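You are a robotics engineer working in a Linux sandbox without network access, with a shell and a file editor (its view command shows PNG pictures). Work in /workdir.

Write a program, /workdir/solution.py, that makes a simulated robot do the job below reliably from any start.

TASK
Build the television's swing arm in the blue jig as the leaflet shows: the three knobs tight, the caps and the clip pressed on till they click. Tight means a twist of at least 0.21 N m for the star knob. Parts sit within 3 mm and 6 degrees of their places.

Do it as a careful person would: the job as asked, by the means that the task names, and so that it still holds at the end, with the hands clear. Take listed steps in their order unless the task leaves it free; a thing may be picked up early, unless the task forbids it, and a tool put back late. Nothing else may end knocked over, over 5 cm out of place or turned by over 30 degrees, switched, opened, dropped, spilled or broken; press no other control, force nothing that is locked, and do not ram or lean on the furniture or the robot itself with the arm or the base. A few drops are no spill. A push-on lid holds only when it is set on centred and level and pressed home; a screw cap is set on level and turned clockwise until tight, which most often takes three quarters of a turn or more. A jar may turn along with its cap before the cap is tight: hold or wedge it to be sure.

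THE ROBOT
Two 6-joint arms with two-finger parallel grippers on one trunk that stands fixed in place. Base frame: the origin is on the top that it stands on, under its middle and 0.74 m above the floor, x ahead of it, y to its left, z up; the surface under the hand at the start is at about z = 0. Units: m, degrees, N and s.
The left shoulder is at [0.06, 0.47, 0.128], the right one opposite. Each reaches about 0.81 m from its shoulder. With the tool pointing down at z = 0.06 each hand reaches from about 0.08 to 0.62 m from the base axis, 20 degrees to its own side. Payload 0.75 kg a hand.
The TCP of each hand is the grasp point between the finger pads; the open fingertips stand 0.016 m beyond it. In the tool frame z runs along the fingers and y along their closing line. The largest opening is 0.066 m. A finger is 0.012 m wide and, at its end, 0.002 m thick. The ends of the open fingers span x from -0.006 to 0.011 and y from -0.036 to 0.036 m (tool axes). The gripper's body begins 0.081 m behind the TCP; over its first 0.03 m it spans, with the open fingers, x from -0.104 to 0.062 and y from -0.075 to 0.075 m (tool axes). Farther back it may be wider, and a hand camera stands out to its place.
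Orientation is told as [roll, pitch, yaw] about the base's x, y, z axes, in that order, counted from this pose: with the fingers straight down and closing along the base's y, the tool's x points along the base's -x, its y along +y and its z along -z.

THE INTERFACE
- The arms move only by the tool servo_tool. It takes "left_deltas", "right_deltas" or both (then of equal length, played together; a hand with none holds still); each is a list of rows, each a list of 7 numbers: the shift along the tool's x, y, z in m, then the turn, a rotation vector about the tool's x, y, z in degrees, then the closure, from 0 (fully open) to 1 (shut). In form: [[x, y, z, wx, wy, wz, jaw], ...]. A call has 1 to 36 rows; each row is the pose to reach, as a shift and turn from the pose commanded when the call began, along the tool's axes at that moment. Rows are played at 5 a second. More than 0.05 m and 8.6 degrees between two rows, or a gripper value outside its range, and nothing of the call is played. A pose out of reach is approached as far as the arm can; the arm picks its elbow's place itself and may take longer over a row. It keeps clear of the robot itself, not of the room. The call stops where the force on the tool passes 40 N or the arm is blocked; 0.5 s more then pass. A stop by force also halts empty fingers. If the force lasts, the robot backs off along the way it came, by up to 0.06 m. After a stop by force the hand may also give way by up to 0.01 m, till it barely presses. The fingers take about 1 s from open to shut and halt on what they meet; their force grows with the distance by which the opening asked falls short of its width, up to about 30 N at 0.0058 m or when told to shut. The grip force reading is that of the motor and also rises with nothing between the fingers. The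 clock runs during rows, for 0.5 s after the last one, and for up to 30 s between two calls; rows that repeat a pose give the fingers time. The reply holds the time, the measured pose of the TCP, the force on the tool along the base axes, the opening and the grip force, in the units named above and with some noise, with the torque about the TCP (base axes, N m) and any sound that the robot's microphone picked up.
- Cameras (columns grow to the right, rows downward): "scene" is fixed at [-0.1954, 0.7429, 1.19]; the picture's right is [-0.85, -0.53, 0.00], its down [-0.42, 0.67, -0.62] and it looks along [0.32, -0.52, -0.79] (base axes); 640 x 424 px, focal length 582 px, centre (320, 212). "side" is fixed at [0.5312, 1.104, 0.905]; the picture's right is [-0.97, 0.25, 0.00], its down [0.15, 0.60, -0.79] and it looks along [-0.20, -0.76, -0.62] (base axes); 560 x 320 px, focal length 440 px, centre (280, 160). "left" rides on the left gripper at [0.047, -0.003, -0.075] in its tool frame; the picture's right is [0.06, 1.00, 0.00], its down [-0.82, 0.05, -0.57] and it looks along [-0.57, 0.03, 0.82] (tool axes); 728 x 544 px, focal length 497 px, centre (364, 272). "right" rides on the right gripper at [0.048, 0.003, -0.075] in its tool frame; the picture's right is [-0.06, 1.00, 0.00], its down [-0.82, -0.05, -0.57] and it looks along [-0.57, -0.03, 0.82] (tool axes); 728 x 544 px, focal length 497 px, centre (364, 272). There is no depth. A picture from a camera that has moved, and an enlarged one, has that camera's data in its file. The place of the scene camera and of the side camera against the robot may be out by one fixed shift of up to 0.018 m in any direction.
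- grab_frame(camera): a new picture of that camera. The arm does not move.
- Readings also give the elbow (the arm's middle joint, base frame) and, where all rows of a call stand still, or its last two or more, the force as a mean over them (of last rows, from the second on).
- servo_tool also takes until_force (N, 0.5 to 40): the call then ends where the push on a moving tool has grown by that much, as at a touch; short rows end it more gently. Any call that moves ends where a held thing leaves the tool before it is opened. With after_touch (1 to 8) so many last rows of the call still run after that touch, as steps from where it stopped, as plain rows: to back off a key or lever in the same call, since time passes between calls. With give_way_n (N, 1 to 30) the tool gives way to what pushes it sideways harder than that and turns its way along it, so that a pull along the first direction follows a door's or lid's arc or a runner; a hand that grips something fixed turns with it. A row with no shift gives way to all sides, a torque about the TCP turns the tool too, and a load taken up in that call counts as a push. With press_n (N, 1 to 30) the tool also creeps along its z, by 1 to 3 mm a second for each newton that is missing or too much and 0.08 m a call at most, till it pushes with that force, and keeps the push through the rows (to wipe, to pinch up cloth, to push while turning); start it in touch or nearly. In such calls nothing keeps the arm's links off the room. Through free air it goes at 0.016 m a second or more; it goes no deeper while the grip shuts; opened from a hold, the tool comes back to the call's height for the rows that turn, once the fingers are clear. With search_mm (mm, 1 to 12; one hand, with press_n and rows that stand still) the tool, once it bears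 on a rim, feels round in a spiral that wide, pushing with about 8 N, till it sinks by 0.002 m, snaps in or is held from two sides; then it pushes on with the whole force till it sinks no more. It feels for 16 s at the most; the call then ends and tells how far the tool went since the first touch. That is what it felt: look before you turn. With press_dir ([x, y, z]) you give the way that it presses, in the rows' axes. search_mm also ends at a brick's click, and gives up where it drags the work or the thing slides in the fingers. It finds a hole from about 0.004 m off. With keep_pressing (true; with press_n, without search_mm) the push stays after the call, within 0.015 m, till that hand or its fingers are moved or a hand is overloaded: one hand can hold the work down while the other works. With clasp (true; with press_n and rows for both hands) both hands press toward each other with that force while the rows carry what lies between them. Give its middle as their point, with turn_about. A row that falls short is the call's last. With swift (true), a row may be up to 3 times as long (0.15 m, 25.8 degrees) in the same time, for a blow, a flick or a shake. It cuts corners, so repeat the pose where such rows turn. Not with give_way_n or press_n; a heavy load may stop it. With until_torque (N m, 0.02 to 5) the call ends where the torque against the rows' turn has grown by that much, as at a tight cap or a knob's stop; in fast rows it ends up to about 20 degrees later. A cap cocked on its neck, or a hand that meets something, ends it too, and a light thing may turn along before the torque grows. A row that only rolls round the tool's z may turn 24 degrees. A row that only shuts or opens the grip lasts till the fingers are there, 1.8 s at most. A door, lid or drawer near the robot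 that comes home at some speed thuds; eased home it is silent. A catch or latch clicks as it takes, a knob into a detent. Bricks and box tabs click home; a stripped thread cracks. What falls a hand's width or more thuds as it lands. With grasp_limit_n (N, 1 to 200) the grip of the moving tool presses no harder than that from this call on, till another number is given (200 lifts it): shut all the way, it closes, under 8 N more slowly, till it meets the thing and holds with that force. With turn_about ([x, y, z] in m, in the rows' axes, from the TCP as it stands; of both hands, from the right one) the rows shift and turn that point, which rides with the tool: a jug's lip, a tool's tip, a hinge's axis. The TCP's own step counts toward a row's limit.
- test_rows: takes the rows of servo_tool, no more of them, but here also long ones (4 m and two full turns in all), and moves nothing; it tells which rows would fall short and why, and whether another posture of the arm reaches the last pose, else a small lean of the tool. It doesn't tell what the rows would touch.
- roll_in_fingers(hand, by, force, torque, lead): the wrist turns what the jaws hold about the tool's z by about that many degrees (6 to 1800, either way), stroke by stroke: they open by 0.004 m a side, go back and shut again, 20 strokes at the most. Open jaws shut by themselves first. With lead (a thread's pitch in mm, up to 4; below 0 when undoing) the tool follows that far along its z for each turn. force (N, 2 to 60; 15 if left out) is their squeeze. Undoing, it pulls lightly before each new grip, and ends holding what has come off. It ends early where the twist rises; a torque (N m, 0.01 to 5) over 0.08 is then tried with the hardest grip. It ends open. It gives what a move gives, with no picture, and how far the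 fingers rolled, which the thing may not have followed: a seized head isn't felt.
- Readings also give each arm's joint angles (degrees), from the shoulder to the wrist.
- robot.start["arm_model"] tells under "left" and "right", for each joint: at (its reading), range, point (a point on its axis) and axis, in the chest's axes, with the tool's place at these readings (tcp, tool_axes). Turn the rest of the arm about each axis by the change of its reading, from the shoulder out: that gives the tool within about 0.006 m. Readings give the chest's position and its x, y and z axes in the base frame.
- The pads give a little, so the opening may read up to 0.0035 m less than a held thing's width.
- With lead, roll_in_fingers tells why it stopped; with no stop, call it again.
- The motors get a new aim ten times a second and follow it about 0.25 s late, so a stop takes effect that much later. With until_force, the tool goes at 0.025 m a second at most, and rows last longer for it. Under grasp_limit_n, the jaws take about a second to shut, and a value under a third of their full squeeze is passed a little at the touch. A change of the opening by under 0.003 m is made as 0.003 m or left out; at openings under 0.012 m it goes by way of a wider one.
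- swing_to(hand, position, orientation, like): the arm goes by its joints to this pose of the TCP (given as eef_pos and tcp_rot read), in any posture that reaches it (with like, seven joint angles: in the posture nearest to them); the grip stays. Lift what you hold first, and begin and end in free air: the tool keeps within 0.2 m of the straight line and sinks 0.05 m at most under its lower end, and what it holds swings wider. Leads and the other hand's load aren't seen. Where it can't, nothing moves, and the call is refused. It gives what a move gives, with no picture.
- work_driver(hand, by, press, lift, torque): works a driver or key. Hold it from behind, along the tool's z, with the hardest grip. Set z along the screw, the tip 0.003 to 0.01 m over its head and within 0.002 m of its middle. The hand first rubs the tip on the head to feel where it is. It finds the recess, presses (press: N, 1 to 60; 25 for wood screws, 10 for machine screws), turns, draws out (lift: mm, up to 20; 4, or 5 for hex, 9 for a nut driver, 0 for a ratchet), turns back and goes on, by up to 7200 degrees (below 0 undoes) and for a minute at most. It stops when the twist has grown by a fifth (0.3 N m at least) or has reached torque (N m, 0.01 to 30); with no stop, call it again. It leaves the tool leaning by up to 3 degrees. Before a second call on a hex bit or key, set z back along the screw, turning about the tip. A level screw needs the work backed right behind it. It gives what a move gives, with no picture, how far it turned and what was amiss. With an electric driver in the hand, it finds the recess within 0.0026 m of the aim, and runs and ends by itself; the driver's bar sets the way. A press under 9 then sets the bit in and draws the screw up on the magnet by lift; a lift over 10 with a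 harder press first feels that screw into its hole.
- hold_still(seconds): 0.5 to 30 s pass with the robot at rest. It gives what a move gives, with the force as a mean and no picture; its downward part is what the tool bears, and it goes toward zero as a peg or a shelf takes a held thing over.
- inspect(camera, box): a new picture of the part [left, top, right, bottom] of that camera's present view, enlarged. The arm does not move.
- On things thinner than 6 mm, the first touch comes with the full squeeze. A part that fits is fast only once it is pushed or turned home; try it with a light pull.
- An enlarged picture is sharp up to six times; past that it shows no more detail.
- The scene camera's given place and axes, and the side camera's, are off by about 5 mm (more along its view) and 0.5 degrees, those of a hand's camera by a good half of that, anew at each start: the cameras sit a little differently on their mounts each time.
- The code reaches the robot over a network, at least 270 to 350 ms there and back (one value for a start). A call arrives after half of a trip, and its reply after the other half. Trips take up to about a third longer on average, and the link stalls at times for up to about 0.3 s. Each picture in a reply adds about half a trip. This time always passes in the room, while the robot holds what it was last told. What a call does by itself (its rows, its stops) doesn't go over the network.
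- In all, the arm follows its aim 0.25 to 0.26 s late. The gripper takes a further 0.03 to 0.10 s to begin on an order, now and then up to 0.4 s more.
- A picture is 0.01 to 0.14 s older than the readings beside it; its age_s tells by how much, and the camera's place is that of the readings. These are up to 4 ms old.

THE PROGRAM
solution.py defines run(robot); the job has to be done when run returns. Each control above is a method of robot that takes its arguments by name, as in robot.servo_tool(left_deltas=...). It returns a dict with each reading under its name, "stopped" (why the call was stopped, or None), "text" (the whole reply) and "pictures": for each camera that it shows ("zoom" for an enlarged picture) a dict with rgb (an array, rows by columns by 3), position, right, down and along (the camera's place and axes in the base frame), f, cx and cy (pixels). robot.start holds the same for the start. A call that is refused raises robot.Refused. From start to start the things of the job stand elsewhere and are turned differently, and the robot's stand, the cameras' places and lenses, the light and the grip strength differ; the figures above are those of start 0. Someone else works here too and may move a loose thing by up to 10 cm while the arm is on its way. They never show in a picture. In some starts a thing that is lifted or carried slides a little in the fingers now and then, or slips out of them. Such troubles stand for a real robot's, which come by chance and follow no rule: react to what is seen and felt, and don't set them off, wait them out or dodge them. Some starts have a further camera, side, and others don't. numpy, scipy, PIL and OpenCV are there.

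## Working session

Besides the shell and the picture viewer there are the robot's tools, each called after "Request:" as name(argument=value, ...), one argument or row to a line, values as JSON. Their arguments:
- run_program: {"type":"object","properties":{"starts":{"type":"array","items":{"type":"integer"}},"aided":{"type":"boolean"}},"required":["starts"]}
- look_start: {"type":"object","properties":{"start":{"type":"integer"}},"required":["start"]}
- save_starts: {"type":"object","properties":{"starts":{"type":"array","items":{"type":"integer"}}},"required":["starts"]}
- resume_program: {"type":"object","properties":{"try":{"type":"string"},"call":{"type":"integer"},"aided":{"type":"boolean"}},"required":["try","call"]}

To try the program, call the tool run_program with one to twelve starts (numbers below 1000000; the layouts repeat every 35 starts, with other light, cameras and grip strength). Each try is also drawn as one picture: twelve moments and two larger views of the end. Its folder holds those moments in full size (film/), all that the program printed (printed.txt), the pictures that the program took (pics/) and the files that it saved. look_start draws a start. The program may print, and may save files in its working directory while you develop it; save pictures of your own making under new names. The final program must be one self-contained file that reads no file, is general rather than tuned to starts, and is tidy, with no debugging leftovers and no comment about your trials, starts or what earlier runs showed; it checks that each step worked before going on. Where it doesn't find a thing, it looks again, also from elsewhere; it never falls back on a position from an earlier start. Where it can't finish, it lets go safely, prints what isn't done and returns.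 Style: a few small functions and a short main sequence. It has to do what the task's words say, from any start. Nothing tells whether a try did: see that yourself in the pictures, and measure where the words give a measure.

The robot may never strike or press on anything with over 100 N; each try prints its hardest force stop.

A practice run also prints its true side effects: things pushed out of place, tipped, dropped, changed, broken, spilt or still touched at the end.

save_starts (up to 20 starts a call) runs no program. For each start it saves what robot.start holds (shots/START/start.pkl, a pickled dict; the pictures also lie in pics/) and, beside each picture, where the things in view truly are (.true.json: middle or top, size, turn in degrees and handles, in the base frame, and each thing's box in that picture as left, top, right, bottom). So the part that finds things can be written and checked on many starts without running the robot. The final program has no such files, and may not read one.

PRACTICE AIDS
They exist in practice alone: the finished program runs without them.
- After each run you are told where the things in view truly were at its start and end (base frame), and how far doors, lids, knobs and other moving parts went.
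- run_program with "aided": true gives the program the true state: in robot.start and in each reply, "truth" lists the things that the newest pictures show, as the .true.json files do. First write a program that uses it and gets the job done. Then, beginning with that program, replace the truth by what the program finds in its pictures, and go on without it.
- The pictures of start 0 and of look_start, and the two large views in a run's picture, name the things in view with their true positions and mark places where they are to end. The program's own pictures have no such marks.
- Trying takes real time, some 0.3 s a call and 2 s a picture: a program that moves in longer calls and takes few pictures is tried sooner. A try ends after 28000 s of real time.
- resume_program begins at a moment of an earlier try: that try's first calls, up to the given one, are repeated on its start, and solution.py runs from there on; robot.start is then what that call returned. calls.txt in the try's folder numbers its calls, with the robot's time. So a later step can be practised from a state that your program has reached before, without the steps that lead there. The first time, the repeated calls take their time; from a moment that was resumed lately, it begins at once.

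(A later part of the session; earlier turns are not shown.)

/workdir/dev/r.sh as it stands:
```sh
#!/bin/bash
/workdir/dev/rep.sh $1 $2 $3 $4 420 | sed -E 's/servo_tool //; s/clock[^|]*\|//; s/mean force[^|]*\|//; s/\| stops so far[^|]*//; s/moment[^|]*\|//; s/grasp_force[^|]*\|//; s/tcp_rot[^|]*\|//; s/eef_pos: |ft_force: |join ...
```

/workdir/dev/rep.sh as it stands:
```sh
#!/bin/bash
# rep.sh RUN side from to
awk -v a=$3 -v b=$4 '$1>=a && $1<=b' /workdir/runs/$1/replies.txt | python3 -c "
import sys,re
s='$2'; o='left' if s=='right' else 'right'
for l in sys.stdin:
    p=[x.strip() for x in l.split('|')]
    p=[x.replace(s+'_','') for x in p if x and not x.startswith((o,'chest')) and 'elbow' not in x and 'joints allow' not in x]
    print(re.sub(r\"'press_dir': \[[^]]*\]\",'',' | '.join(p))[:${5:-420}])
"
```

```bash
cd /workdir; cat src/80_build.py
```

```text
# ---------------------------------------------------------------- building

Job = collections.namedtuple("Job", "name base seat rise edge proud")
LINKS, SNAPPING = ("long arm", "short arm", "swivel head"), ("cap", "clip")
TIGHT = .36  # The twist as read, with the wrist's friction in it.


def jobs():
    """The leaflet's steps. Each part has a seat on an earlier one. Counted from the seat, it clears its post at rise,
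    meets the close fit at edge, and stands proud until it is fastened."""
    for base, link in zip(("jig", *LINKS), LINKS):
        seat = NEXT_SEAT.get(base, FIRST_SEAT)
        names, levels = ("nylon washer", "bush", link, "steel washer", "knob"), np.cumsum([0, WASHER, FLANGE, LINK, WASHER])
        for name, level, edge, proud in zip(names, levels, (30, 30, 27, POST, POST), (0, 0, 0, 0, 7.5)):
            yield Job(name, base, seat @ at(z=level), *np.array([POST - level, edge - level, proud]) * MM)
    yield Job("plate", "swivel head", STUDS, .016, .016, 0)
    for y in (STUD_GAP, -STUD_GAP):
        yield Job("cap", "swivel head", STUDS @ at(0, y, TAB + 2), .009, .009, .003)
    yield Job("clip", "long arm", CLIP_SEAT, .013, .013, .003)


def headroom(job):
    """The height over the seat at which the part passes its post freely. The fingertips reach below a washer."""
    return job.rise + (.023 if "washer" in job.name else .018)


def look_at_seat(cell, step, job, attempt):
    """A picture from where the seat shows well, above and beside the hand's pose there. Each attempt has its own place."""
    hand, places = step.hand, []
    rings = ((.006, job.rise), (.012, job.rise), (.05 if job.name == "clip" else .018, 0))
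    marks = carry(step.end, np.concatenate([circle(12) * radius + UP * height for radius, height in rings]))
    for x, y in itertools.product(range(-80, 81, 20), (-33, -18, 0, 18, 33)):
        pose, halfway = (step.end @ at(x * k, y * k, headroom(job) / MM) @ inv(hand.held) for k in (1, .5))
        screens = [Thing(job.name, pose @ hand.held)] * bool(hand.part) + cell.built
        ease = min(hand.leeway(pose) / 4, cell.clearance(hand, pose) / .004, cell.clearance(hand, halfway) / .004, 1)
        places.append((pose, screened(hand.preview(pose), screens).shows(marks).mean() + ease - np.hypot(x, y) / 250))
    LOG('vantage', [(*(inv(step.end) @ p @ hand.held / MM)[:2, 3].round().astype(int).tolist(), round(float(s), 2)) for p, s in sorted(places, key=second)[::-1][attempt:attempt + 1]])  #D
    cell.travel(hand, hand.nearest(leading(places, attempt + 1)[-1]))
    return cell.look(hand, step.thing)


def sight_seat(cell, step, job, view):
    """Where the picture shows the seat to be, going by its base and by what has been put on that."""
    work, parts = Shape(), cell.built[cell.built.index(named(cell.built, job.base)):] + [step.thing] * (not step.hand.part)
    for thing in parts:
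        work.join(thing.shape, thing.pose)
    work.crop(step.end[:3, 3], {"cap": .036, "clip": .075}.get(job.name, .06))
    move, score = best_fit([screened(view, cell.others(*parts))], work, np.eye(4), (2, 2, .3, .3, .3, 1.5), shift(*step.end[:3, 3]))
    SHOW('work' if step.hand.part else 'stack', view, [(work, move)], score, g6(step.end, move @ step.end))  #D
    return move @ step.end if score > .3 else step.end


def check_grip(cell, step):
    """Makes sure that the part has not slid too far in the fingers to be brought to its seat."""
    hand, tool = step.hand, step.end @ inv(step.hand.held)
    leeway, room = min(hand.leeway(tool), hand.leeway(shift(z=.03) @ tool)), cell.clearance(hand, shift(z=.005) @ tool)
    LOG('  tool', leeway, lean_of(tool), room)  #D
    if leeway < -3.5 or room < -.003 - cell.leniency or lean_of(tool) > GRIPS[step.thing.name][3] + 10:
        raise Trouble(f"the {step.thing.name} sits askew in the fingers")


def tip_up(cell, step):
    """Tips the plate up in the fingers against the end of the head, if the wrist needs that to reach."""
    hand = step.hand
    tipped = PAD @ turn(y=min(lean_of(step.end @ inv(hand.held)) - 17, 20)) @ inv(PAD) @ hand.held
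    now, then = (hand.leeway(step.end @ at(z=34) @ inv(held)) for held in (hand.held, tipped))
    if now < min(10, then - 4):
        LOG('tip up', now, then)  #D
        cell.travel(hand, step.end @ at(28, 0, 22) @ inv(tipped))
        for out in (-4, 12):
            hand.glide(step.end @ at(out, 0, 22) @ inv(tipped), out > 0)
        hand.held = tipped


def line_up(cell, step, job, attempt):
    """Brings the part over its post by a look from beside it, and wiggles it on. Gives the seat's pose as seen."""
    hand, spare = step.hand, headroom(job) - job.edge - 2 * MM
    if job.name == "plate":
        tip_up(cell, step)
    check_grip(cell, step)
    view = look_at_seat(cell, step, job, attempt)
    if not sight_held(hand, view):
        raise Trouble(f"the {job.name} does not show in the fingers")
    check_grip(cell, step)
    seat = sight_seat(cell, step, job, view)
    if not hand.descend(shift(z=job.edge + MM) @ seat @ inv(hand.held), (spare, spare / 2 + .002, .005), MM):
        raise Trouble(f"the {job.name} is held up above its post")
    hand.wiggle(gap(seat, step.thing.pose)[2] - job.edge + .005)
    LOG('wiggled', g6(seat, step.thing.pose) - (0, 0, job.edge / MM, 0, 0, 0))  #D
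    return seat


def is_over(thing, job, seat):
    """Whether the part is about in line with its post."""
    beside, tilt = norm(gap(seat, thing.pose)[:2]), lean_of(thing.pose @ DOWN)
    return beside < (.0022 if job.name == "clip" else .004) and tilt < (35 if "washer" in job.name else 18)


def is_on(thing, job, seat):
    """Whether the part is at least half way down the close fit."""
    return is_over(thing, job, seat) and gap(seat, thing.pose)[2] < (job.edge + job.proud + MM) / 2


def feel_down(hand, job, seat, stalled):
    """Lets the part sink along its post, feeling for the way if it has caught. Light parts tip under a firm push."""
    height, search = gap(seat, hand.part.pose)[2], {"search_mm": 4}
    if job.name in NEXT_SEAT:
        hand.lower(height + .003, 10)
        hand.press(22, **search if stalled or height > job.edge - .0015 else {})
    elif height > job.proud + MM:
        hand.press(2, min(2 + (height - job.proud) / .004, 7), **search if stalled else {})
    LOG('down', 'search' * bool(stalled), g6(seat, hand.part.pose))  #D


def set_on(cell, step, job, seat):
    """Gets the held part so far down its post that it will drop home. Gives the seat's pose as last seen."""
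    hand, thing = step.hand, step.thing
    for attempt in range(4):
        if not is_on(thing, job, seat):
            seat = line_up(cell, step, job, attempt)
        heights, stalls = [gap(seat, thing.pose)[2]], [False]
        while len(heights) < 6:
            feel_down(hand, job, seat, stalls[-1])
            sight_held(hand, cell.look(hand, thing))
            LOG('DOWN', job.name, g6(seat, thing.pose))  #D
            heights.append(gap(seat, thing.pose)[2])
            stalls.append(heights[-2] - heights[-1] < .002)
            drops = stalls[-1] and is_on(thing, job, seat) and job.name not in LINKS
            if drops or all(stalls[-2:]) or heights[-1] < job.proud + .005 or not is_over(thing, job, seat):
                break
        if is_on(thing, job, seat):
            return seat
        hand.wiggle(min(heights[-1] - job.edge, 0) - .003)
    raise Trouble(f"the {job.name} does not go on")


def screw_down(hand, seat):
    """Turns the knob down in strokes that end on a lobe's pitch. Tells whether it has come tight."""
    hand.part = None
    for stroke in range(14):
        hand.set_jaws(opening_for("knob", .014))
        hand.roll(-60 * ((hand.aim[5] + 160) // 60), 23)
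        if not stroke or gap(seat, hand.pose @ TIP)[2] < .0025:
            hand.glide(shift(z=.012) @ hand.pose)
        hand.dip(seat[2, 3] + TIP[2, 3] + max(.007, .012 - stroke * MM))
        if hand.set_jaws(0) < .022:
            break
        if hand.roll(155 - hand.aim[5], until_torque=.25)["stopped"]:
            for _ in range(10):
                hand.roll(3, 2)
                LOG('  twist', hand.twist, hand.joints[5])  #D
                if hand.twist > TIGHT:
                    hand.roll(-2)
                    return True
        LOG('  stroke', hand.twist, g6(seat, hand.pose @ at(z=15.5))[:3], hand.width)  #D
    return False


def mount(cell, step, job, seat):
    """Gets the part onto its seat, screws it down if it is a knob, and lets go. Tells whether all that seemed to work."""
    hand, thing = step.hand, step.thing
    try:
        if not hand.part:
            cell.travel(hand, thing.pose @ step.grip @ shift(z=-HOVER))
            seize(hand, thing, step.grip)
        seat = set_on(cell, step, job, seat)
        worked = job.name != "knob" or screw_down(hand, seat)
    except Lost:
        LOG('slipped', g6(seat, thing.pose))  #D
        if norm(gap(seat, thing.pose)[:2]) > .015:
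            raise
        worked = False
    leave(hand, thing)
    return worked


def sight_left(cell, step, job):
    """Looks, if need be from several places, how the part lies that was let go at its post.
    Gives the seat's pose as seen, and whether the part is down on it."""
    thing, near, sightings = step.thing, Shape().join(step.thing.shape).crop(0, .06), []
    slack = (.7, .7, 2, 3, 3, 15 if job.name == "knob" else 2)
    thing.move_to(step.end)
    for attempt in range(3):
        view = look_at_seat(cell, step, job, attempt)
        seat = sight_seat(cell, step, job, view)
        guesses = [shift(z=job.edge * share) @ seat for share in (0, .5, 1)]
        fits = [best_fit([screened(view, cell.others(thing))], near, guess, slack, guess) for guess in guesses]
        pose, score = max(fits, key=lambda fit: fit[1] - 8 * abs(gap(seat, fit[0])[2]))
        SHOW('sits', view, [(thing.shape, pose)], score, g6(seat, pose), [round(float(f[1]), 2) for f in fits])  #D
        TRUE(thing.name, thing.middle, carry(step.end, thing.shape.middle))  #D
        down = gap(seat, pose)[2] < .005 + job.proud * (job.name in SNAPPING) and lean_of(pose @ DOWN) < 12
        sightings += [(score + down, pose, seat, down)] * bool(score > .45)
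        if score > .45 and down:
            break
    if not sightings:
        raise Lost(thing)
    _, pose, seat, down = max(sightings, key=first)
    thing.move_to(pose)
    return seat, down


def press_on(cell, hand, thing, force):
    """Presses on the part with the shut fingers."""
    top, hand.opening = shift(*thing.pose[:3, 3] + UP * .018), 0
    tools = [top @ turn(z=yaw) @ turn(y=lean) @ DOWN @ inv(TIP) for yaw in range(0, 360, 10) for lean in range(-30, 31, 5)]
    hold = best_tool(cell, hand, thing, [(tool, -norm(gap(hand.pose, tool)) / 400 - lean_of(tool) / 30) for tool in tools], 0)
    if not hold:
        raise Trouble(f"the {hand.side} hand cannot press on the {thing.name}")
    cell.travel(hand, shift(z=.03) @ hold.pose)
    if hand.descend(hold.pose, (.014, .004)):
        hand.press(force, 3)
    LOG('snaps', cell.heard("snap"), lean_of(hold.pose), g6(thing.pose, hand.pose @ TIP @ DOWN))  #D
    hand.rise(HOVER)


def press_home(cell, hand, thing):
    """Presses the part on till it clicks, and any earlier cap that may have popped off. Tells whether they all hold."""
    for force, part in itertools.product((21, 27, 30), [thing] + [cap for cap in cell.built if cap.name == "cap"]):
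        if cell.heard("snap", "click") <= cell.heard("pop") and (part is thing or cell.heard("pop")):
            press_on(cell, hand, part, force)
    return cell.heard("snap", "click") > cell.heard("pop")


def build_in(cell, step, job):
    """Mounts the part if it is held, and goes back to it until it is seen to be home."""
    thing, seat = step.thing, step.end
    for attempt in range(3):
        worked = (attempt or step.hand.part) and mount(cell, step, job, seat)
        if not worked and "washer" in job.name:  # It looks much like the face that it lies on, so the bench has to tell.
            if cell.find_again(thing):
                raise Trouble(f"the {job.name} has fallen off its post")
            cell.things.append(thing)
        seat, down = sight_left(cell, step, job)
        if down and (press_home(cell, step.hand, thing) if job.name in SNAPPING else worked or job.name != "knob"):
            thing.move_to(levelled(thing.pose, step.end) if job.name == "knob" else step.end)
            cell.built.append(thing)
            SAVE(cell)  #D
            return
    raise Trouble(f"the {job.name} does not go home")


def advance(cell, job):
    """Makes one move toward the job: frees a hand, looks for the part, lays it down for a new grip or builds it in."""
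    for hand in cell.hands:
        if hand.part:
            let_go(cell, hand)
    goal, things = named(cell.built, job.base).pose @ job.seat, cell.loose(job.name)
    if not things:
        cell.take_stock(cell.survey())
        raise Trouble(f"no {job.name} is in sight")
    for plate in cell.loose("plate"):
        if plate.pose[2, 0] > .3 and all(plate.touches(thing) for thing in things):
            return turn_over(cell, plate)
    there = [thing for thing in things if norm(gap(goal, thing.pose)[:3] * (1, 1, .3)) < .015]
    step = next_step(cell, there or things, goal, headroom(job))
    step.hand.held = inv(step.grip)
    if not (there and step.final):
        take(cell, step)
    if step.final:
        build_in(cell, step, job)
    else:
        lay_down(cell, step.hand, step.end)


def install(cell, job):
    """Works at the job until its part is built in, shunning the poses at which something has gone wrong."""
    count, lost, cell.mishaps = len(cell.built), None, []
    for hand in cell.hands:
        hand.sounds = ""
    for _ in range(24):
        try:
            if lost:
                cell.find_again(lost)
            lost = None
            advance(cell, job)
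        except Trouble as trouble:
            LOG('TROUBLE', trouble)  #D
            lost = trouble.thing if isinstance(trouble, Lost) else lost
            cell.mishaps.append(max(cell.hands, key=lambda hand: hand.away).pose)
            if len(cell.mishaps) > 7:
                raise
        if len(cell.built) > count:
            return
    raise Trouble(f"the {job.name} does not get to its place")


def square_up(cell):
    """Turns the head to the middle of its rest, where the play of the pivots has left it askew."""
    head = named(cell.built, "swivel head")
    job = Job(head.name, head.name, np.eye(4), .04, 0, 0)
    for attempt in range(3):
        step = next_step(cell, [head], head.pose, headroom(job))
        hand, step.hand.held = step.hand, inv(step.grip)
        seen = sight_seat(cell, step, job, look_at_seat(cell, step, job, attempt))
        askew, rest = gap(step.end, seen)[5], seen @ at(RESTS[head.name])
        LOG('askew', askew)  #D
        TRUE(head.name, head.middle)  #D
        if abs(askew) < 2.5:
            return
        cell.travel(hand, shift(z=HOVER) @ seen @ step.grip)
        seize(hand, Thing(head.name, seen), step.grip)
        hand.part = None
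        hand.glide(rest @ turn(z=-askew) @ inv(rest) @ hand.pose, False)
        leave(hand, Thing(head.name, seen))


def clear_away(cell):
    """Lays down whatever is still held and takes both hands away from the work."""
    for hand in cell.hands * 3:
        with contextlib.suppress(Trouble):
            if hand.part:
                let_go(cell, hand)
            cell.park(hand)


def run(robot):
    cell, todo = Cell(robot), list(jobs())
    try:
        cell.get_bearings()
        while todo:
            install(cell, todo[0])
            todo.pop(0)
        square_up(cell)
    except Trouble as trouble:
        print(f"Stopped because {trouble}. Not done:", *(job.name + "," for job in todo), "squaring the head.")
    clear_away(cell)
```

```bash
cd /workdir; grep -n "plate" runs/033_start40/log.txt | head -30; dev/r.sh 033_start40 right 580 596; ls runs/033_start40/dbg | tail -12; ls runs/033_start40/pics | tail -12
```

```text
12:[54 99s] plate [([0.537, -0.242, 0.018], 0.63), ([0.251, 0.382, 0.029], 0.57)]
444:[588 1461s] TROUBLE the plate has got lost
445:[595 1476s] plate [([0.749, -0.271, 0.007], 0.55)]
446:[595 1476s] TROUBLE no hand can turn the plate over
447:[595 1476s] TROUBLE no hand can turn the plate over
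448:[595 1476s] TROUBLE no hand can turn the plate over
449:[595 1476s] TROUBLE no hand can turn the plate over
450:[595 1476s] TROUBLE no hand can turn the plate over
451:[595 1476s] TROUBLE no hand can turn the plate over
452:[595 1476s] TROUBLE no hand can turn the plate over
461:    return turn_over(cell, plate)
463:    hand, grip, start, end = plan_turn_over(cell, plate)
466:    raise Trouble("no hand can turn the plate over")
467:<run_path>.Trouble: no hand can turn the plate over
580 {8}  [0.303 -0.1764 0.1764] |  [4.7 6.8 5.8] |  0.0385 |  [51.2 3.6 0.0 95.6 -1.7 78.9 -8.5]
581 grab_frame {'camera': 'right'} taken
582 {21}  [0.5169 -0.3222 0.076] |  [3.5 -0.2 4.9] |  0.0424 |  [-1.3 26.1 0.0 99.7 62.3 63.3 -16.6]
583 {1}  [0.5171 -0.3224 0.0657] |  [3.9 0.6 4.0] |  0.0424 |  [-1.3 27.2 0.0 100.1 63.1 62.5 -18.2]
584 grab_frame {'camera': 'right'} taken
585 {5}  [0.5184 -0.3047 0.0523] |  [-12.2 -1.5 3.8] |  0.0424 |  [1.2 28.9 0.0 100.1 64.6 59.8 -18.6]
586 {5}  [0.5216 -0.2889 0.0399] |  [-11.9 -1.2 4.7] |  0.0424 |  [3.2 30.9 0.0 99.4 66.1 57.9 -19.8]
587 {1}  [0.5219 -0.2884 0.0401] |  [-12.2 -1.1 2.5] |   0.0 |  [3.3 31.0 0.0 99.2 66.1 57.9 -19.8]
588 {1}  [0.5218 -0.2885 0.04] |  [0.5 1.4 -0.1] |   0.0424 |  [3.3 31.0 0.0 99.2 66.0 57.9 -19.7]
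589 {21}  [0.5594 -0.3327 0.1633] |  [-20.5 -3.3 -6.9] |  0.066 |  [10.1 33.9 0.0 53.6 13.7 92.6 -73.5]
590 {5}  [0.572 -0.3644 0.2108] |  [-23.2 -6.3 -11.9] |  0.066 |  [12.2 37.4 0.0 37.2 -1.6 104.2 -92.2]
591 grab_frame {'camera': 'right'} taken
592 {14}  [0.4446 -0.3322 0.1997] |  [13.9 4.5 5.1] |  0.066 |  [20.9 9.6 0.0 83.2 -2.4 87.3 -23.9]
593 grab_frame {'camera': 'right'} taken
594 {15}  [0.4084 -0.2047 0.2109] |  [-7.4 -5.2 -3.5] |  0.066 |  [38.2 14.6 0.0 74.0 -2.1 90.0 53.9]
595 grab_frame {'camera': 'right'} taken
596 {16}  [0.2986 -0.4462 0.262] |  [9.4 3.1 4.3] |  0.066 |  [7.3 -23.4 0.0 106.8 -1.9 94.9 8.2]
530a_held.jpg
530a_held.pkl
530b_work.jpg
530b_work.pkl
538a_held.jpg
538a_held.pkl
581a_stack.jpg
581a_stack.pkl
581b_sits.jpg
581b_sits.pkl
584a_pinch.jpg
584a_pinch.pkl
595_right.json
595_right.png
639_right.json
639_right.png
642_right.json
642_right.png
650_right.json
650_right.png
652_right.json
652_right.png
654_right.json
654_right.png
```

```bash
cd /workdir; cat src/55_search.py; sed -n 1,30p runs/033_start40/log.txt | cut -c1-260
```

```text
# ---------------------------------------------------------------- finding the things

BENCH_GRID = np.mgrid[-680:680:6, -340:400:6, 0:1].T[0] * MM
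CLEAR, DOUBTFUL = .52, .35
FLOORS = {"jig": .0113, "board": .0076, "rack": .0058}


def lying(name, tilt):
    """The pose in which the thing lies over the origin when it is tilted so."""
    points = carry(turn(*tilt), SHAPES[name].points)
    return shift(*-(points.min(0) + points.max(0))[:2] / 2, -points[:, 2].min()) @ turn(*tilt)


def spun(shape, pose, yaw):
    """The pose turned about the upright through the shape's middle."""
    middle = shift(*carry(pose, shape.middle))
    return middle @ turn(z=yaw) @ inv(middle) @ pose


def named(things, name):
    return next(thing for thing in things if thing.name == name)


def screened(view, things):
    view.screens = view.screens[:1] + things
    return view


def likely_spots(views, colour, radius, known):
    """Where the views, taken together, show a patch of that colour and size; the clearest comes first."""
    grid = carry(named(known, "bench").pose @ at(z=4), BENCH_GRID)
    for thing in known:
        if thing.name in FLOORS:
            grid[thing.distance(grid) < 0, 2] += FLOORS[thing.name]
    votes, weights = np.zeros((2, *grid.shape[:2]))
    for view in views:
        distances = norm(grid - view.pose[:3, 3], axis=2)
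        seen = (distances < .7) & (grid[..., 0] > .02)
        seen[seen] = view.shows(grid[seen])
        seen = ndimage.binary_erosion(seen, iterations=2 if colour == "edge" else 1)
        columns, rows = view.project(grid[seen]).round().astype(int).T
        votes[seen] += view.mask(colour)[rows, columns] / distances[seen] ** 4
        weights[seen] += 1 / distances[seen] ** 4
    if colour == "edge":
        votes *= np.where(grid[..., 2] > .006, .4, 1) * (ndimage.morphological_gradient(grid[..., 2], 3) < MM)
    size = min(radius, .075) / .006
    share = np.subtract(*(ndimage.gaussian_filter(votes / (weights + 1), size * k) for k in (.58, 1.7)))
    peaks = (share == ndimage.maximum_filter(share, int(size) * 2 + 1)) & (share > .01)
    return grid[peaks][np.argsort(-share[peaks])] - .004 * UP


def colour_match(view, name, pose):
    """How well the thing's outline at this pose agrees with the patch of its colour, from 0 to 1."""
    shape, eye = SHAPES[name], view.pose[:3, 3]
    middle = carry(pose, shape.middle)
    spots = middle + np.mgrid[-1:1:30j, -1:1:30j].reshape(2, -1).T * 1.2 * shape.radius @ view.pose[:3, :2].T
    inside = shape.hides(carry(inv(pose), eye), carry(inv(pose), 2 * spots - eye)).reshape(30, 30)
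    seen = view.shows(view.ground(view.project(spots), middle[2])) & ndimage.binary_dilation(inside, iterations=4).ravel()
    columns, rows = view.project(spots[seen]).round().astype(int).T
    coloured, inside = view.mask(KINDS[name].colour)[rows, columns], inside.ravel()[seen]
    whole = .85 * inside.sum() if KINDS[name].colour == "grey" else .6 * (coloured | inside).sum()
    return min(1., (coloured & inside).sum() / (1 + whole))


def in_sight(view, shape, pose):
    """One if most of the shape is in sight, and less as more of it is screened."""
    return min(1., view.shows(carry(pose, shape.points * .9 + shape.middle * .1)).mean() / .7)


def at_rest(shape, pose, floor, known):
    """One if the shape rests on the floor, and less as it hovers or reaches into the bench or a known thing."""
    points = carry(pose, shape.edges[:, :3])
    depths = [-thing.distance(points).min() for thing in known if thing.name in ("jig", *KINDS)]
    lowest = carry(pose, shape.points)[:, 2].min()
    return np.clip(2 - max(-lowest, lowest - floor, *depths) / .008, 0, 1)


def best_views(views, spot, radius):
    """The views that show most of the ground about the spot, and from nearest."""
    ring = spot + np.r_[circle(8), circle(4) / 2] * radius + UP * .025
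    worths = np.array([view.shows(ring).mean() ** 2 / norm(spot - view.pose[:3, 3]) for view in views])
    return [views[k] for k in np.argsort(-worths)[:3] if worths[k] >= .5 * worths.max()]


def credit(views, name, pose, floor):
    """How well the views bear out the thing at this pose, each of them being a little off in its own way."""
    shape = SHAPES[name]
    fits = [fit([view], shape, slide(view, shape, pose, .007)[0], (2, 2, 1, .5, .5, 1), 2) for view in views]
    sights = np.array([in_sight(view, shape, pose) for view in views])
    colours = [colour_match(view, name, seen) for view, (seen, _) in zip(views, fits)]
    lines = np.average([score for _, score in fits], weights=sights + 1e-6)
    return lines * max(sights * colours) * at_rest(shape, pose, floor, views[0].screens)


def recognise(views, name, spot, reach, tilts):
    """The pose near the spot at which the views show the thing best, with a score. The plate may be propped up."""
    shape, kind = SHAPES[name], KINDS[name]
    views = best_views(views, spot, shape.radius * .7)
    step = 5 if shape.radius > .06 else 10 if shape.radius > .03 else 15
    tries = [slide(views[0], shape, shift(*spot) @ turn(z=yaw) @ lying(name, tilt), reach) for tilt in tilts
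             for yaw in range(0, 360 if sum(tilt) % 180 else kind.period or 1, step)]
    tries = [slide(views[0], shape, spun(shape, pose, yaw), reach / 2) for pose in leading(tries, 12)
             for yaw in (-step / 2, 0, step / 2)]
    slack = (8, 8, 6, 10, 10, 6) if name == "plate" else (5, 5, 1, .5, .5, 6)
    fits = [fit(views[:1], shape, pose, slack, 3) for pose in leading(tries, 12)]
    if name == "plate":
        views = best_views(views, carry(leading(fits, 1)[0], shape.middle), shape.radius)
        fits = [best_fit(views[:1], shape, pose, slack) for pose in leading(fits, 12)[::4]]
    alike = [view for view in views if view.hand is views[0].hand]
    poses = [fit(alike, shape, pose, slack, 3)[0] for pose in leading(fits, 4)]
    return max(((pose, credit(views, name, pose, spot[2])) for pose in poses), key=second)


def find_all(views, name, known, count, least):
    """Up to so many things of this name that the views show beside the known ones, with at least that score."""
    views, kind, finds = [screened(view, known) for view in views], KINDS[name], []
    cues = ["edge"] if kind.colour == "grey" else [kind.colour] + ["edge"] * (least < CLEAR)
    spots = [spot for cue in cues for spot in likely_spots(views, cue, SHAPES[name].radius, known)[:count + 3]]
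    for tilts, spot in itertools.product((kind.tilts[:1], kind.tilts[1:]), spots):
        if tilts and sum(score > .6 for _, score in finds) < count:
            pose, score = recognise(views, name, spot, .01 + SHAPES[name].radius * .7, tilts)
            finds = sorted(finds + [(Thing(name, pose), score)], key=second, reverse=True)
            finds = [(thing, score) for k, (thing, score) in enumerate(finds) if score > least
                     and all(norm(other.middle - thing.middle) > thing.shape.radius for other, _ in finds[:k])]
    LOG(name,[(t.middle.round(3).tolist(),round(float(s),2)) for t,s in finds])  #D
    return [thing for thing, _ in finds[:count]]


def robot_parts(hands):
    return [Thing("pole", np.eye(4))] + [Thing("arm's foot", shift(*hand.shoulder[:2])) for hand in hands]


def find_furniture(hands, views, jig):
    """The jig, the robot's feet, the bench and the leaflet that stands behind the jig."""
    things = [Thing("jig", jig), *robot_parts(hands)]
    views = [screened(view, things) for view in views]
    leaflet, behind = SHAPES["leaflet"], jig @ at(130, 215, 0, 90)
    views = best_views(views, behind[:3, 3], .15)
    tries = [slide(view, leaflet, behind @ at(0, y, 0, yaw), .06) for view in views for y in (-100, 0, 100) for yaw in range(-12, 13, 3)]
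    fits = [fit(views, leaflet, pose, (20, 20, 2, .5, 1, 3), 8) for pose, _ in sorted(tries, key=second)[-6:]]
    return things + [Thing("bench", jig @ at(145, 28)), Thing("leaflet", max(fits, key=second)[0])]


def find_washers(views, board):
    """The washers on the board's pegs: a row of white nylon ones and a row of steel ones."""
    ways = []
    for yaw in (0, 180):
        places = [(name, carry(board.pose @ turn(z=yaw), np.array([x, y, 18]) * MM)) for x in (-64, 0, 64)
                  for name, y in (("nylon washer", 32), ("steel washer", -32))]
        finds = [(name, *recognise(views, name, spot, .006, [(0, 0)])) for name, spot in places]
        ways.append(([Thing(name, pose) for name, pose, score in finds if score > .5], sum(score for *_, score in finds)))
        LOG('washers', np.round([f[2] for f in finds], 2))  #D
    return max(ways, key=second)[0]


def find_things(views, known):
    """The known things and all the loose ones that the views show: first the clear ones, then the doubtful."""
    things = list(known)
    for least, (name, kind) in itertools.product((CLEAR, DOUBTFUL), KINDS.items()):
        missing = kind.count - sum(thing.name == name for thing in things)
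        found = find_all(views, name, things, missing, least) if missing > 0 and (least == CLEAR or "washer" not in name) else []
        things += found + (find_washers(views, *found) if found and name == "board" else [])
    return things


[54 99s] board [([0.285, -0.456, 0.009], 0.82)]
[54 99s] washers [0.87 0.71 0.9  0.8  0.9  0.84]
[54 99s] washers [0.5  0.53 0.42 0.56 0.37 0.6 ]
[54 99s] rack [([0.416, 0.303, 0.01], 0.84)]
[54 99s] swivel head [([0.266, 0.291, 0.016], 0.81)]
[54 99s] long arm [([0.364, 0.187, 0.033], 0.81)]
[54 99s] clip [([0.156, 0.025, 0.006], 0.76)]
[54 99s] cap [([0.419, 0.092, 0.005], 0.95), ([0.479, -0.327, 0.006], 0.93)]
[54 99s] bush [([0.076, -0.336, 0.011], 0.79), ([0.155, -0.115, 0.01], 0.78)]
[54 99s] knob [([0.406, -0.054, 0.007], 0.9), ([0.414, -0.207, 0.008], 0.89), ([0.416, -0.415, 0.009], 0.88)]
[54 99s] short arm [([0.056, 0.258, 0.034], 0.68)]
[54 99s] plate [([0.537, -0.242, 0.018], 0.63), ([0.251, 0.382, 0.029], 0.57)]
[54 99s] bush [([0.179, -0.302, 0.011], 0.77)]
[54 99s] [array([ -0.2,   0.3,  -0.1,   1. ,  -3.1,  -2.9, -13.2,  -3.3,  -2.6,   0.3,  -0. ,  -0.1]), array([-0.5, -0.2,  0.1,  2.1,  1.5, -1.2,  7.2, -3.9, -1.2,  0. ,  0. , -0. ])] [287.9  52.8   0.    0.    0.  -89.7]
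[54 99s] SAVED 0 built
[54 99s] step nylon washer right -0.62 final [ 0.262 -0.388  0.019] 4.7493 [0.288 0.053 0.033] 5.0 [ 66.983  47.227  50.698   0.429  76.359 -29.05 ]
[56 132s] a_take 0.9228 [-0.5  0.5 -0.6 -0.  -0.1  0. ]
[58 138s]   stage [ 0.2  0.   4.9  0.1 -0.3 -0. ]
[60 141s] width 0.0286 [-0.5  0.4 -0.3  0.3 -0.4 -0. ]
[61 143s]   tool 19.201 5.518 0.0032
[61 143s] vantage [(20, 33, 1.71)]
[64 151s] a_held 0.79 [-0.5 -0.1  0.1  0.4  0.2 -0.1]
[64 151s]   TRUE nylon washer [0.256, 0.074, 0.103] 163.0 tilt 1 [0.101, 0.106] 
[64 151s]   tool 19.2968 5.691 0.0032
[64 151s] b_work 0.6018 [-0.2 -0.6  0.4  0.1  0.  -0. ]
[67 160s]   stage [-0.2 -0.1  6.3  0.2  0.   0.2]
[71 171s] wiggled [ 0.2 -0.3 -4.1 -0.1  0.   0.1]
[72 179s]   pressed [287.782  52.355  49.585] [4.  5.8 8.4] [2.74, 4.62, 5.56]
[73 180s]   eased [287.876  52.256  50.686] [ -6.4 -15.4  -5.1]
[73 180s] down  [ 0.1 -0.5  2.6 -0.  -0.1 -0.1]
```

```bash
cd /workdir; cat src/60_cell.py
```

```text
# ---------------------------------------------------------------- moving among the things

@functools.lru_cache(16)
def gripper_points(opening):
    """Points on the hand, in the tool's frame, and the room that each of them needs."""
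    fingers = [(x, side * (opening / 2 / MM + y), 15.5 - up) for side in (1, -1) for up in (*range(0, 60, 5), 66, 74, 82)
               for x in np.linspace(-2 - .37 * up, 9 + (.2 if up < 42 else .3) * up, 3 - up % 2) for y in (0, 1.6 + .45 * up)]
    body = [np.mgrid[-36:30:4j, -75:75:7j, -120:-81:3j], np.mgrid[35:62:2j, -24:24:3j, -110:-72:3j],
            np.mgrid[-108:-50:4j, -35:35:4j, -135:-92:3j], np.mgrid[-40:40:3j, -40:40:3j, -220:-150:3j]]
    points = np.concatenate([fingers] + [box.reshape(3, -1).T for box in body]) * MM
    return points, np.interp(TIP[2, 3] - points[:, 2], (0, .008, .02, .07, .25), (0, .0005, .0035, .0045, .015))


class Cell:
    """The two hands and all that is known of the things about them."""

    def __init__(self, robot):
        self.hands = [Hand(robot, side) for side in ("left", "right")]
        self.things = self.furniture = robot_parts(self.hands)
        self.built, self.mishaps, self.surveys = [], [], 0

    def get_bearings(self):
        """Finds the cameras' places, the arms' flaws, the jig and all the things."""
        views = []
        while not self.built:
            try:
                views += self.survey()
                for hand in self.hands:
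                    find_eye(hand, [view for view in views if view.hand is hand])
                jig = find_jig(self.hands, [view.hand.placed(view) for view in views])
                self.furniture = find_furniture(self.hands, views, jig)
                self.built = [self.furniture.pop(0)]
            except Trouble:
                if self.surveys > 3:
                    raise
        self.take_stock(views)
        SURVEYED(self, views)  #D

    def survey(self):
        """Pictures of the whole bench, each time from other angles."""
        views, self.surveys = [], self.surveys + 1
        self.park(*self.hands)
        for hand in self.hands:
            hand.opening = OPEN
            views += survey(hand, (-35, 0, 20, -20, 35)[self.surveys % 5])
            hand.swing(hand.home)
        self.built and KEEP(self, views)  #D
        return views

    def views_of(self, spot):
        """Pictures of a spot on the bench from up to three sides."""
        hand = min(self.hands, key=lambda hand: norm(spot - hand.shoulder))
        points, needs = gripper_points(OPEN)
        goals = [shift(*spot[:2], .21) @ turn(z=yaw) @ shift(-back) @ DOWN for yaw in range(0, 360, 15) for back in (.13, .24)]
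        goals = [goal for goal in goals if hand.leeway(goal) > 2 and norm(goal[:2, 3] - hand.shoulder[:2]) > .2
                 and self.room(carry(goal, points), needs) > .02 and abs(hand.joints_for(goal)[5]) < 130]
        goals.sort(key=lambda goal: hand.joints_for(goal)[5])
        views, hand.opening = [], OPEN
        for third in filter(len, np.array_split(goals, 3)):
            self.travel(hand, min(third, key=lambda goal: round(norm(goal[:3, 3] - spot), 2)))
            views.append(hand.look())
        KEEP(self, views)  #D
        return views

    def take_stock(self, views):
        self.things = find_things(views, self.furniture + self.built)

    def find_again(self, thing):
        """Looks for a lost thing where it was last, and then all over; tells whether it has turned up.
        A washer may have gone with its board."""
        self.things = self.others(thing)
        count, views = len(self.loose(thing.name)), self.views_of(thing.middle)
        found = find_all(views, thing.name, self.things, 1, CLEAR - .07)
        if found and not any(board.touches(thing) for board in self.loose("board")):
            self.things += found
        else:
            self.take_stock(views + self.survey())
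        return len(self.loose(thing.name)) > count

    @property
    def leniency(self):
        """How much of the room that a hand needs it may do without: more, the less has worked so far."""
        return .0025 * (1 + len(self.mishaps))

    def heard(self, *words):
        return sum(hand.sounds.count(word) for hand in self.hands for word in words)

    def loose(self, name):
        return [thing for thing in self.others(*self.built) if thing.name == name]

    def others(self, *things):
        return [thing for thing in self.things if thing not in things]

    def room(self, points, needs, *ignored):
        """How far the points stay from the things, beyond what they need."""
        things, needs = self.others(*ignored), np.broadcast_to(needs, len(points))
        near = cdist([thing.middle for thing in things], points) < needs + [[thing.shape.radius + .03] for thing in things]
        return min([(things[k].distance(points[near[k]]) - needs[near[k]]).min() for k in np.flatnonzero(near.any(1))] + [.03])

    def clearance(self, hand, pose):
        """The room that the hand and its load have at this pose."""
        points, needs = gripper_points(round(hand.width, 3))
        if hand.part:
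            load = carry(hand.held, hand.part.shape.edges[::5, :3])
            points, needs = np.r_[points, load], np.r_[needs, 0 * load[:, 0]]
        return min(self.room(carry(pose, points), needs, hand.part), carry(pose, points)[:, 2].min())

    def route(self, hand, goal, height):
        """The joint angles of a way up to the height, across and down to the goal, with the room that it leaves."""
        up, down = (hand.ascent(pose, height) for pose in (hand.pose, goal))
        across = np.linspace(up[-1], down[-1], 25)
        room = min(self.clearance(hand, hand.pose_at(joints)) for joints in across)
        return [*up, *across[1:], *down[::-1], hand.joints_for(goal)], room

    def travel(self, hand, goal):
        """Takes the hand to the pose over whatever lies between, with the other hand out of the way."""
        if goal is not hand.home:
            self.park(*(other for other in self.hands if other is not hand))
        for height in np.arange(.085, HIGH + .001, .025):
            route, room = self.route(hand, goal, height)
            if room > .018:
                break
        if room < 0 and goal is not hand.home and hand.away:
            self.park(hand)
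            self.travel(hand, goal)
        elif not hand.follow(route, .8):
            raise Trouble(f"the {hand.side} arm is held up")

    def park(self, *hands):
        for hand in hands:
            if hand.away:
                self.travel(hand, hand.home)

    def look(self, hand, *wanted):
        """A picture in which all but the wanted things count as screens."""
        return screened(hand.look(), self.others(*wanted))


# ---------------------------------------------------------------- choosing grips

GRIPS = {  # where the pads go (mm), their turns about z, the width there, and the most lean when it is built in
    "nylon washer": ((0, 0, 4.2), (0,), 32, 11), "steel washer": ((0, 0, 4.2), (0,), 30, 11),
    "bush": ((0, 0, 13), (0,), 17.5, 31), "knob": ((0, 0, 9.5), (0,), 30, 1),
    "long arm": ((76, 0, 9), (0, 180), 23.5, 31), "short arm": ((60, 0, 9), (0, 180), 23.5, 31),
    "swivel head": ((0, 0, 9), (0, 180), 33.8, 31), "plate": ((-1, 0, 3), (180,), 56, 81),
    "cap": ((0, 0, 8), (0,), 14.5, 31), "clip": ((0, 0, -3), (0, 180), 30.8, 31),
}
HOVER, TO_TAKE, TO_LEAVE, PINCH = .04, .016, .008, .042
Hold = collections.namedtuple("Hold", "worth pose")
Step = collections.namedtuple("Step", "worth thing hand grip start end final")


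@functools.lru_cache(None)
def grips(name):
    """The poses of the tool in the part's frame."""
    spot, yaws, *_ = GRIPS[name]
    pad = at(z=PAD[2, 3] / MM) if name == "knob" else PAD
    tools = [at(*spot, yaw) @ turn(y=lean) @ DOWN @ inv(pad) for yaw in yaws for lean in range(-180, 180, 5)]
    points, needs = gripper_points(OPEN)
    return np.array([tool for tool in tools if (SHAPES[name].distance(carry(tool, points)) > needs * .6).all()])


def opening_for(name, spare):
    opening = GRIPS[name][2] * MM + spare
    return opening if opening < OPEN - .004 else OPEN


def lean_of(tools):
    return np.degrees(np.arccos(np.clip(-tools[..., 2, 2], -1, 1)))


def worth_of(cell, hand, tool, opening, thing, rise=HOVER):
    """How well the hand stands at this pose, from zero down, or None if it cannot come and go there."""
    ways = [tool, shift(z=rise) @ tool, tool @ shift(z=-min(rise, HOVER))]
    points, needs = gripper_points(opening)
    if hand.leeway(tool) < 0 or (carry(tool, points)[:, 2] - needs).min() < -.004:
        return None
    leeway = min(map(hand.leeway, ways))
    room = cell.room(np.concatenate([carry(way, points) for way in ways]), np.tile(needs, 3), thing)
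    worth = min(leeway / 12, 1) + min(room / .004, 1) - 2 - (lean_of(tool) / 40) ** 2 - .2 * (hand.joints_for(tool)[5] / 150) ** 2
    mishaps = sum(norm(tool[:3, 3] - pose[:3, 3]) < .07 and norm(tool[:3, :3] - pose[:3, :3]) < .3 for pose in cell.mishaps)
    return worth - .6 * mishaps if leeway > 0 and room > -cell.leniency else None


def best_tool(cell, hand, thing, tools, opening):
    """The best Hold among the tool poses, each of which comes with a worth of its own; None if none will do."""
    worths = [(worth_of(cell, hand, tool, opening, thing), own, tool) for tool, own in tools]
    return max((Hold(worth + own, tool) for worth, own, tool in worths if worth is not None), key=first, default=None)


def holds(cell, thing, pose, period, most_lean=66, rise=HOVER, spare=TO_TAKE):
    """The best Hold for each hand and grip that can take the thing at this pose and raise it."""
    found = {}
    for yaw in range(0, 360, period or 20):
        turned = pose @ turn(z=yaw)
        tools = turned @ grips(thing.name)
        for k, hand in itertools.product(np.flatnonzero((lean_of(tools) < most_lean) & (abs(tools[:, 2, 1]) < .4)), cell.hands):
            worth = worth_of(cell, hand, tools[k], opening_for(thing.name, spare), thing, rise)
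            if worth is not None and worth - 3 * abs(tools[k, 2, 1]) > found.get((hand, k), (-np.inf,))[0]:
                found[hand, k] = Hold(worth - 3 * abs(tools[k, 2, 1]), turned)
    return found


def rest_poses(cell, thing):
    """Poses in which the thing could be laid down for a new grip: between the arms, and where it is."""
    spots = sorted(np.mgrid[.11:.5:.02, -.24:.25:.03, 0:1].reshape(3, -1).T,
                   key=lambda spot: max(norm(spot - hand.shoulder) for hand in cell.hands))
    poses, used = [], []
    for spot in [thing.middle * (1, 1, 0), *spots]:
        if len(used) < 4 and all(norm(spot - other) > .05 for other in used) and cell.room(spot[None], .012, thing) > .025:
            ways = [shift(*spot) @ turn(z=yaw) @ lying(thing.name, tilt) for tilt in KINDS[thing.name].tilts[:1 + (thing.shape.radius < .03)]
                    for yaw in range(0, 360 if sum(tilt) % 180 else KINDS[thing.name].period or 1, 30)]
            ways = [pose for pose in ways if cell.room(carry(pose, thing.shape.edges[::4, :3]), 0, thing) > .012]
            poses, used = poses + ways, used + [spot] * bool(ways)
    return poses


def next_step(cell, things, goal, rise):
    """The first step of the best way to get one of the things to the goal, if need be by laying it down between."""
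    name, period = things[0].name, KINDS[things[0].name].period
    starts = [(thing, holds(cell, thing, thing.pose, period)) for thing in things]
    ahead = final = holds(cell, things[0], goal, period * (name != "knob"), GRIPS[name][3], rise, TO_LEAVE)
    if name == "plate":  # It can be tipped up in the fingers.
        ahead = final = {(hand, k + 2): Hold(hold.worth - 1, hold.pose) for (hand, k), hold in final.items()} | final

    def best(starts):
        steps = [Step(hold.worth + ahead[way].worth, thing, way[0], grips(name)[way[1]], hold.pose, ahead[way].pose,
                      ahead[way] is final.get(way)) for thing, start in starts for way, hold in start.items() if way in ahead]
        return max(steps, key=first, default=None)

    step = best(starts)
    if step is None or step.worth < -1.3:
        start = max(starts, key=lambda start: max([hold.worth for hold in start[1].values()], default=-np.inf))
        rests = [holds(cell, start[0], pose, period) for pose in rest_poses(cell, start[0])]
        ahead = dict(final)
        for rest in rests * 3:
            onward = max([hold.worth + ahead[way].worth for way, hold in rest.items() if way in ahead], default=-99) - 1
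            ahead.update({way: Hold(hold.worth + onward, hold.pose) for way, hold in rest.items()
                          if hold.worth + onward > ahead.get(way, (-50,))[0]})
        step = max(filter(None, [step, best([start])]), key=first, default=None)
    if step is None:
        raise Trouble(f"no hand can bring the {name} to its place")
    LOG('step', name, step.hand.side, round(step.worth, 2), 'final' * step.final, step.start[:3, 3], lean_of(step.start @ step.grip), step.end[:3, 3], lean_of(step.end @ step.grip), step.hand.joints_for(step.end @ step.grip))  #D
    return step
```

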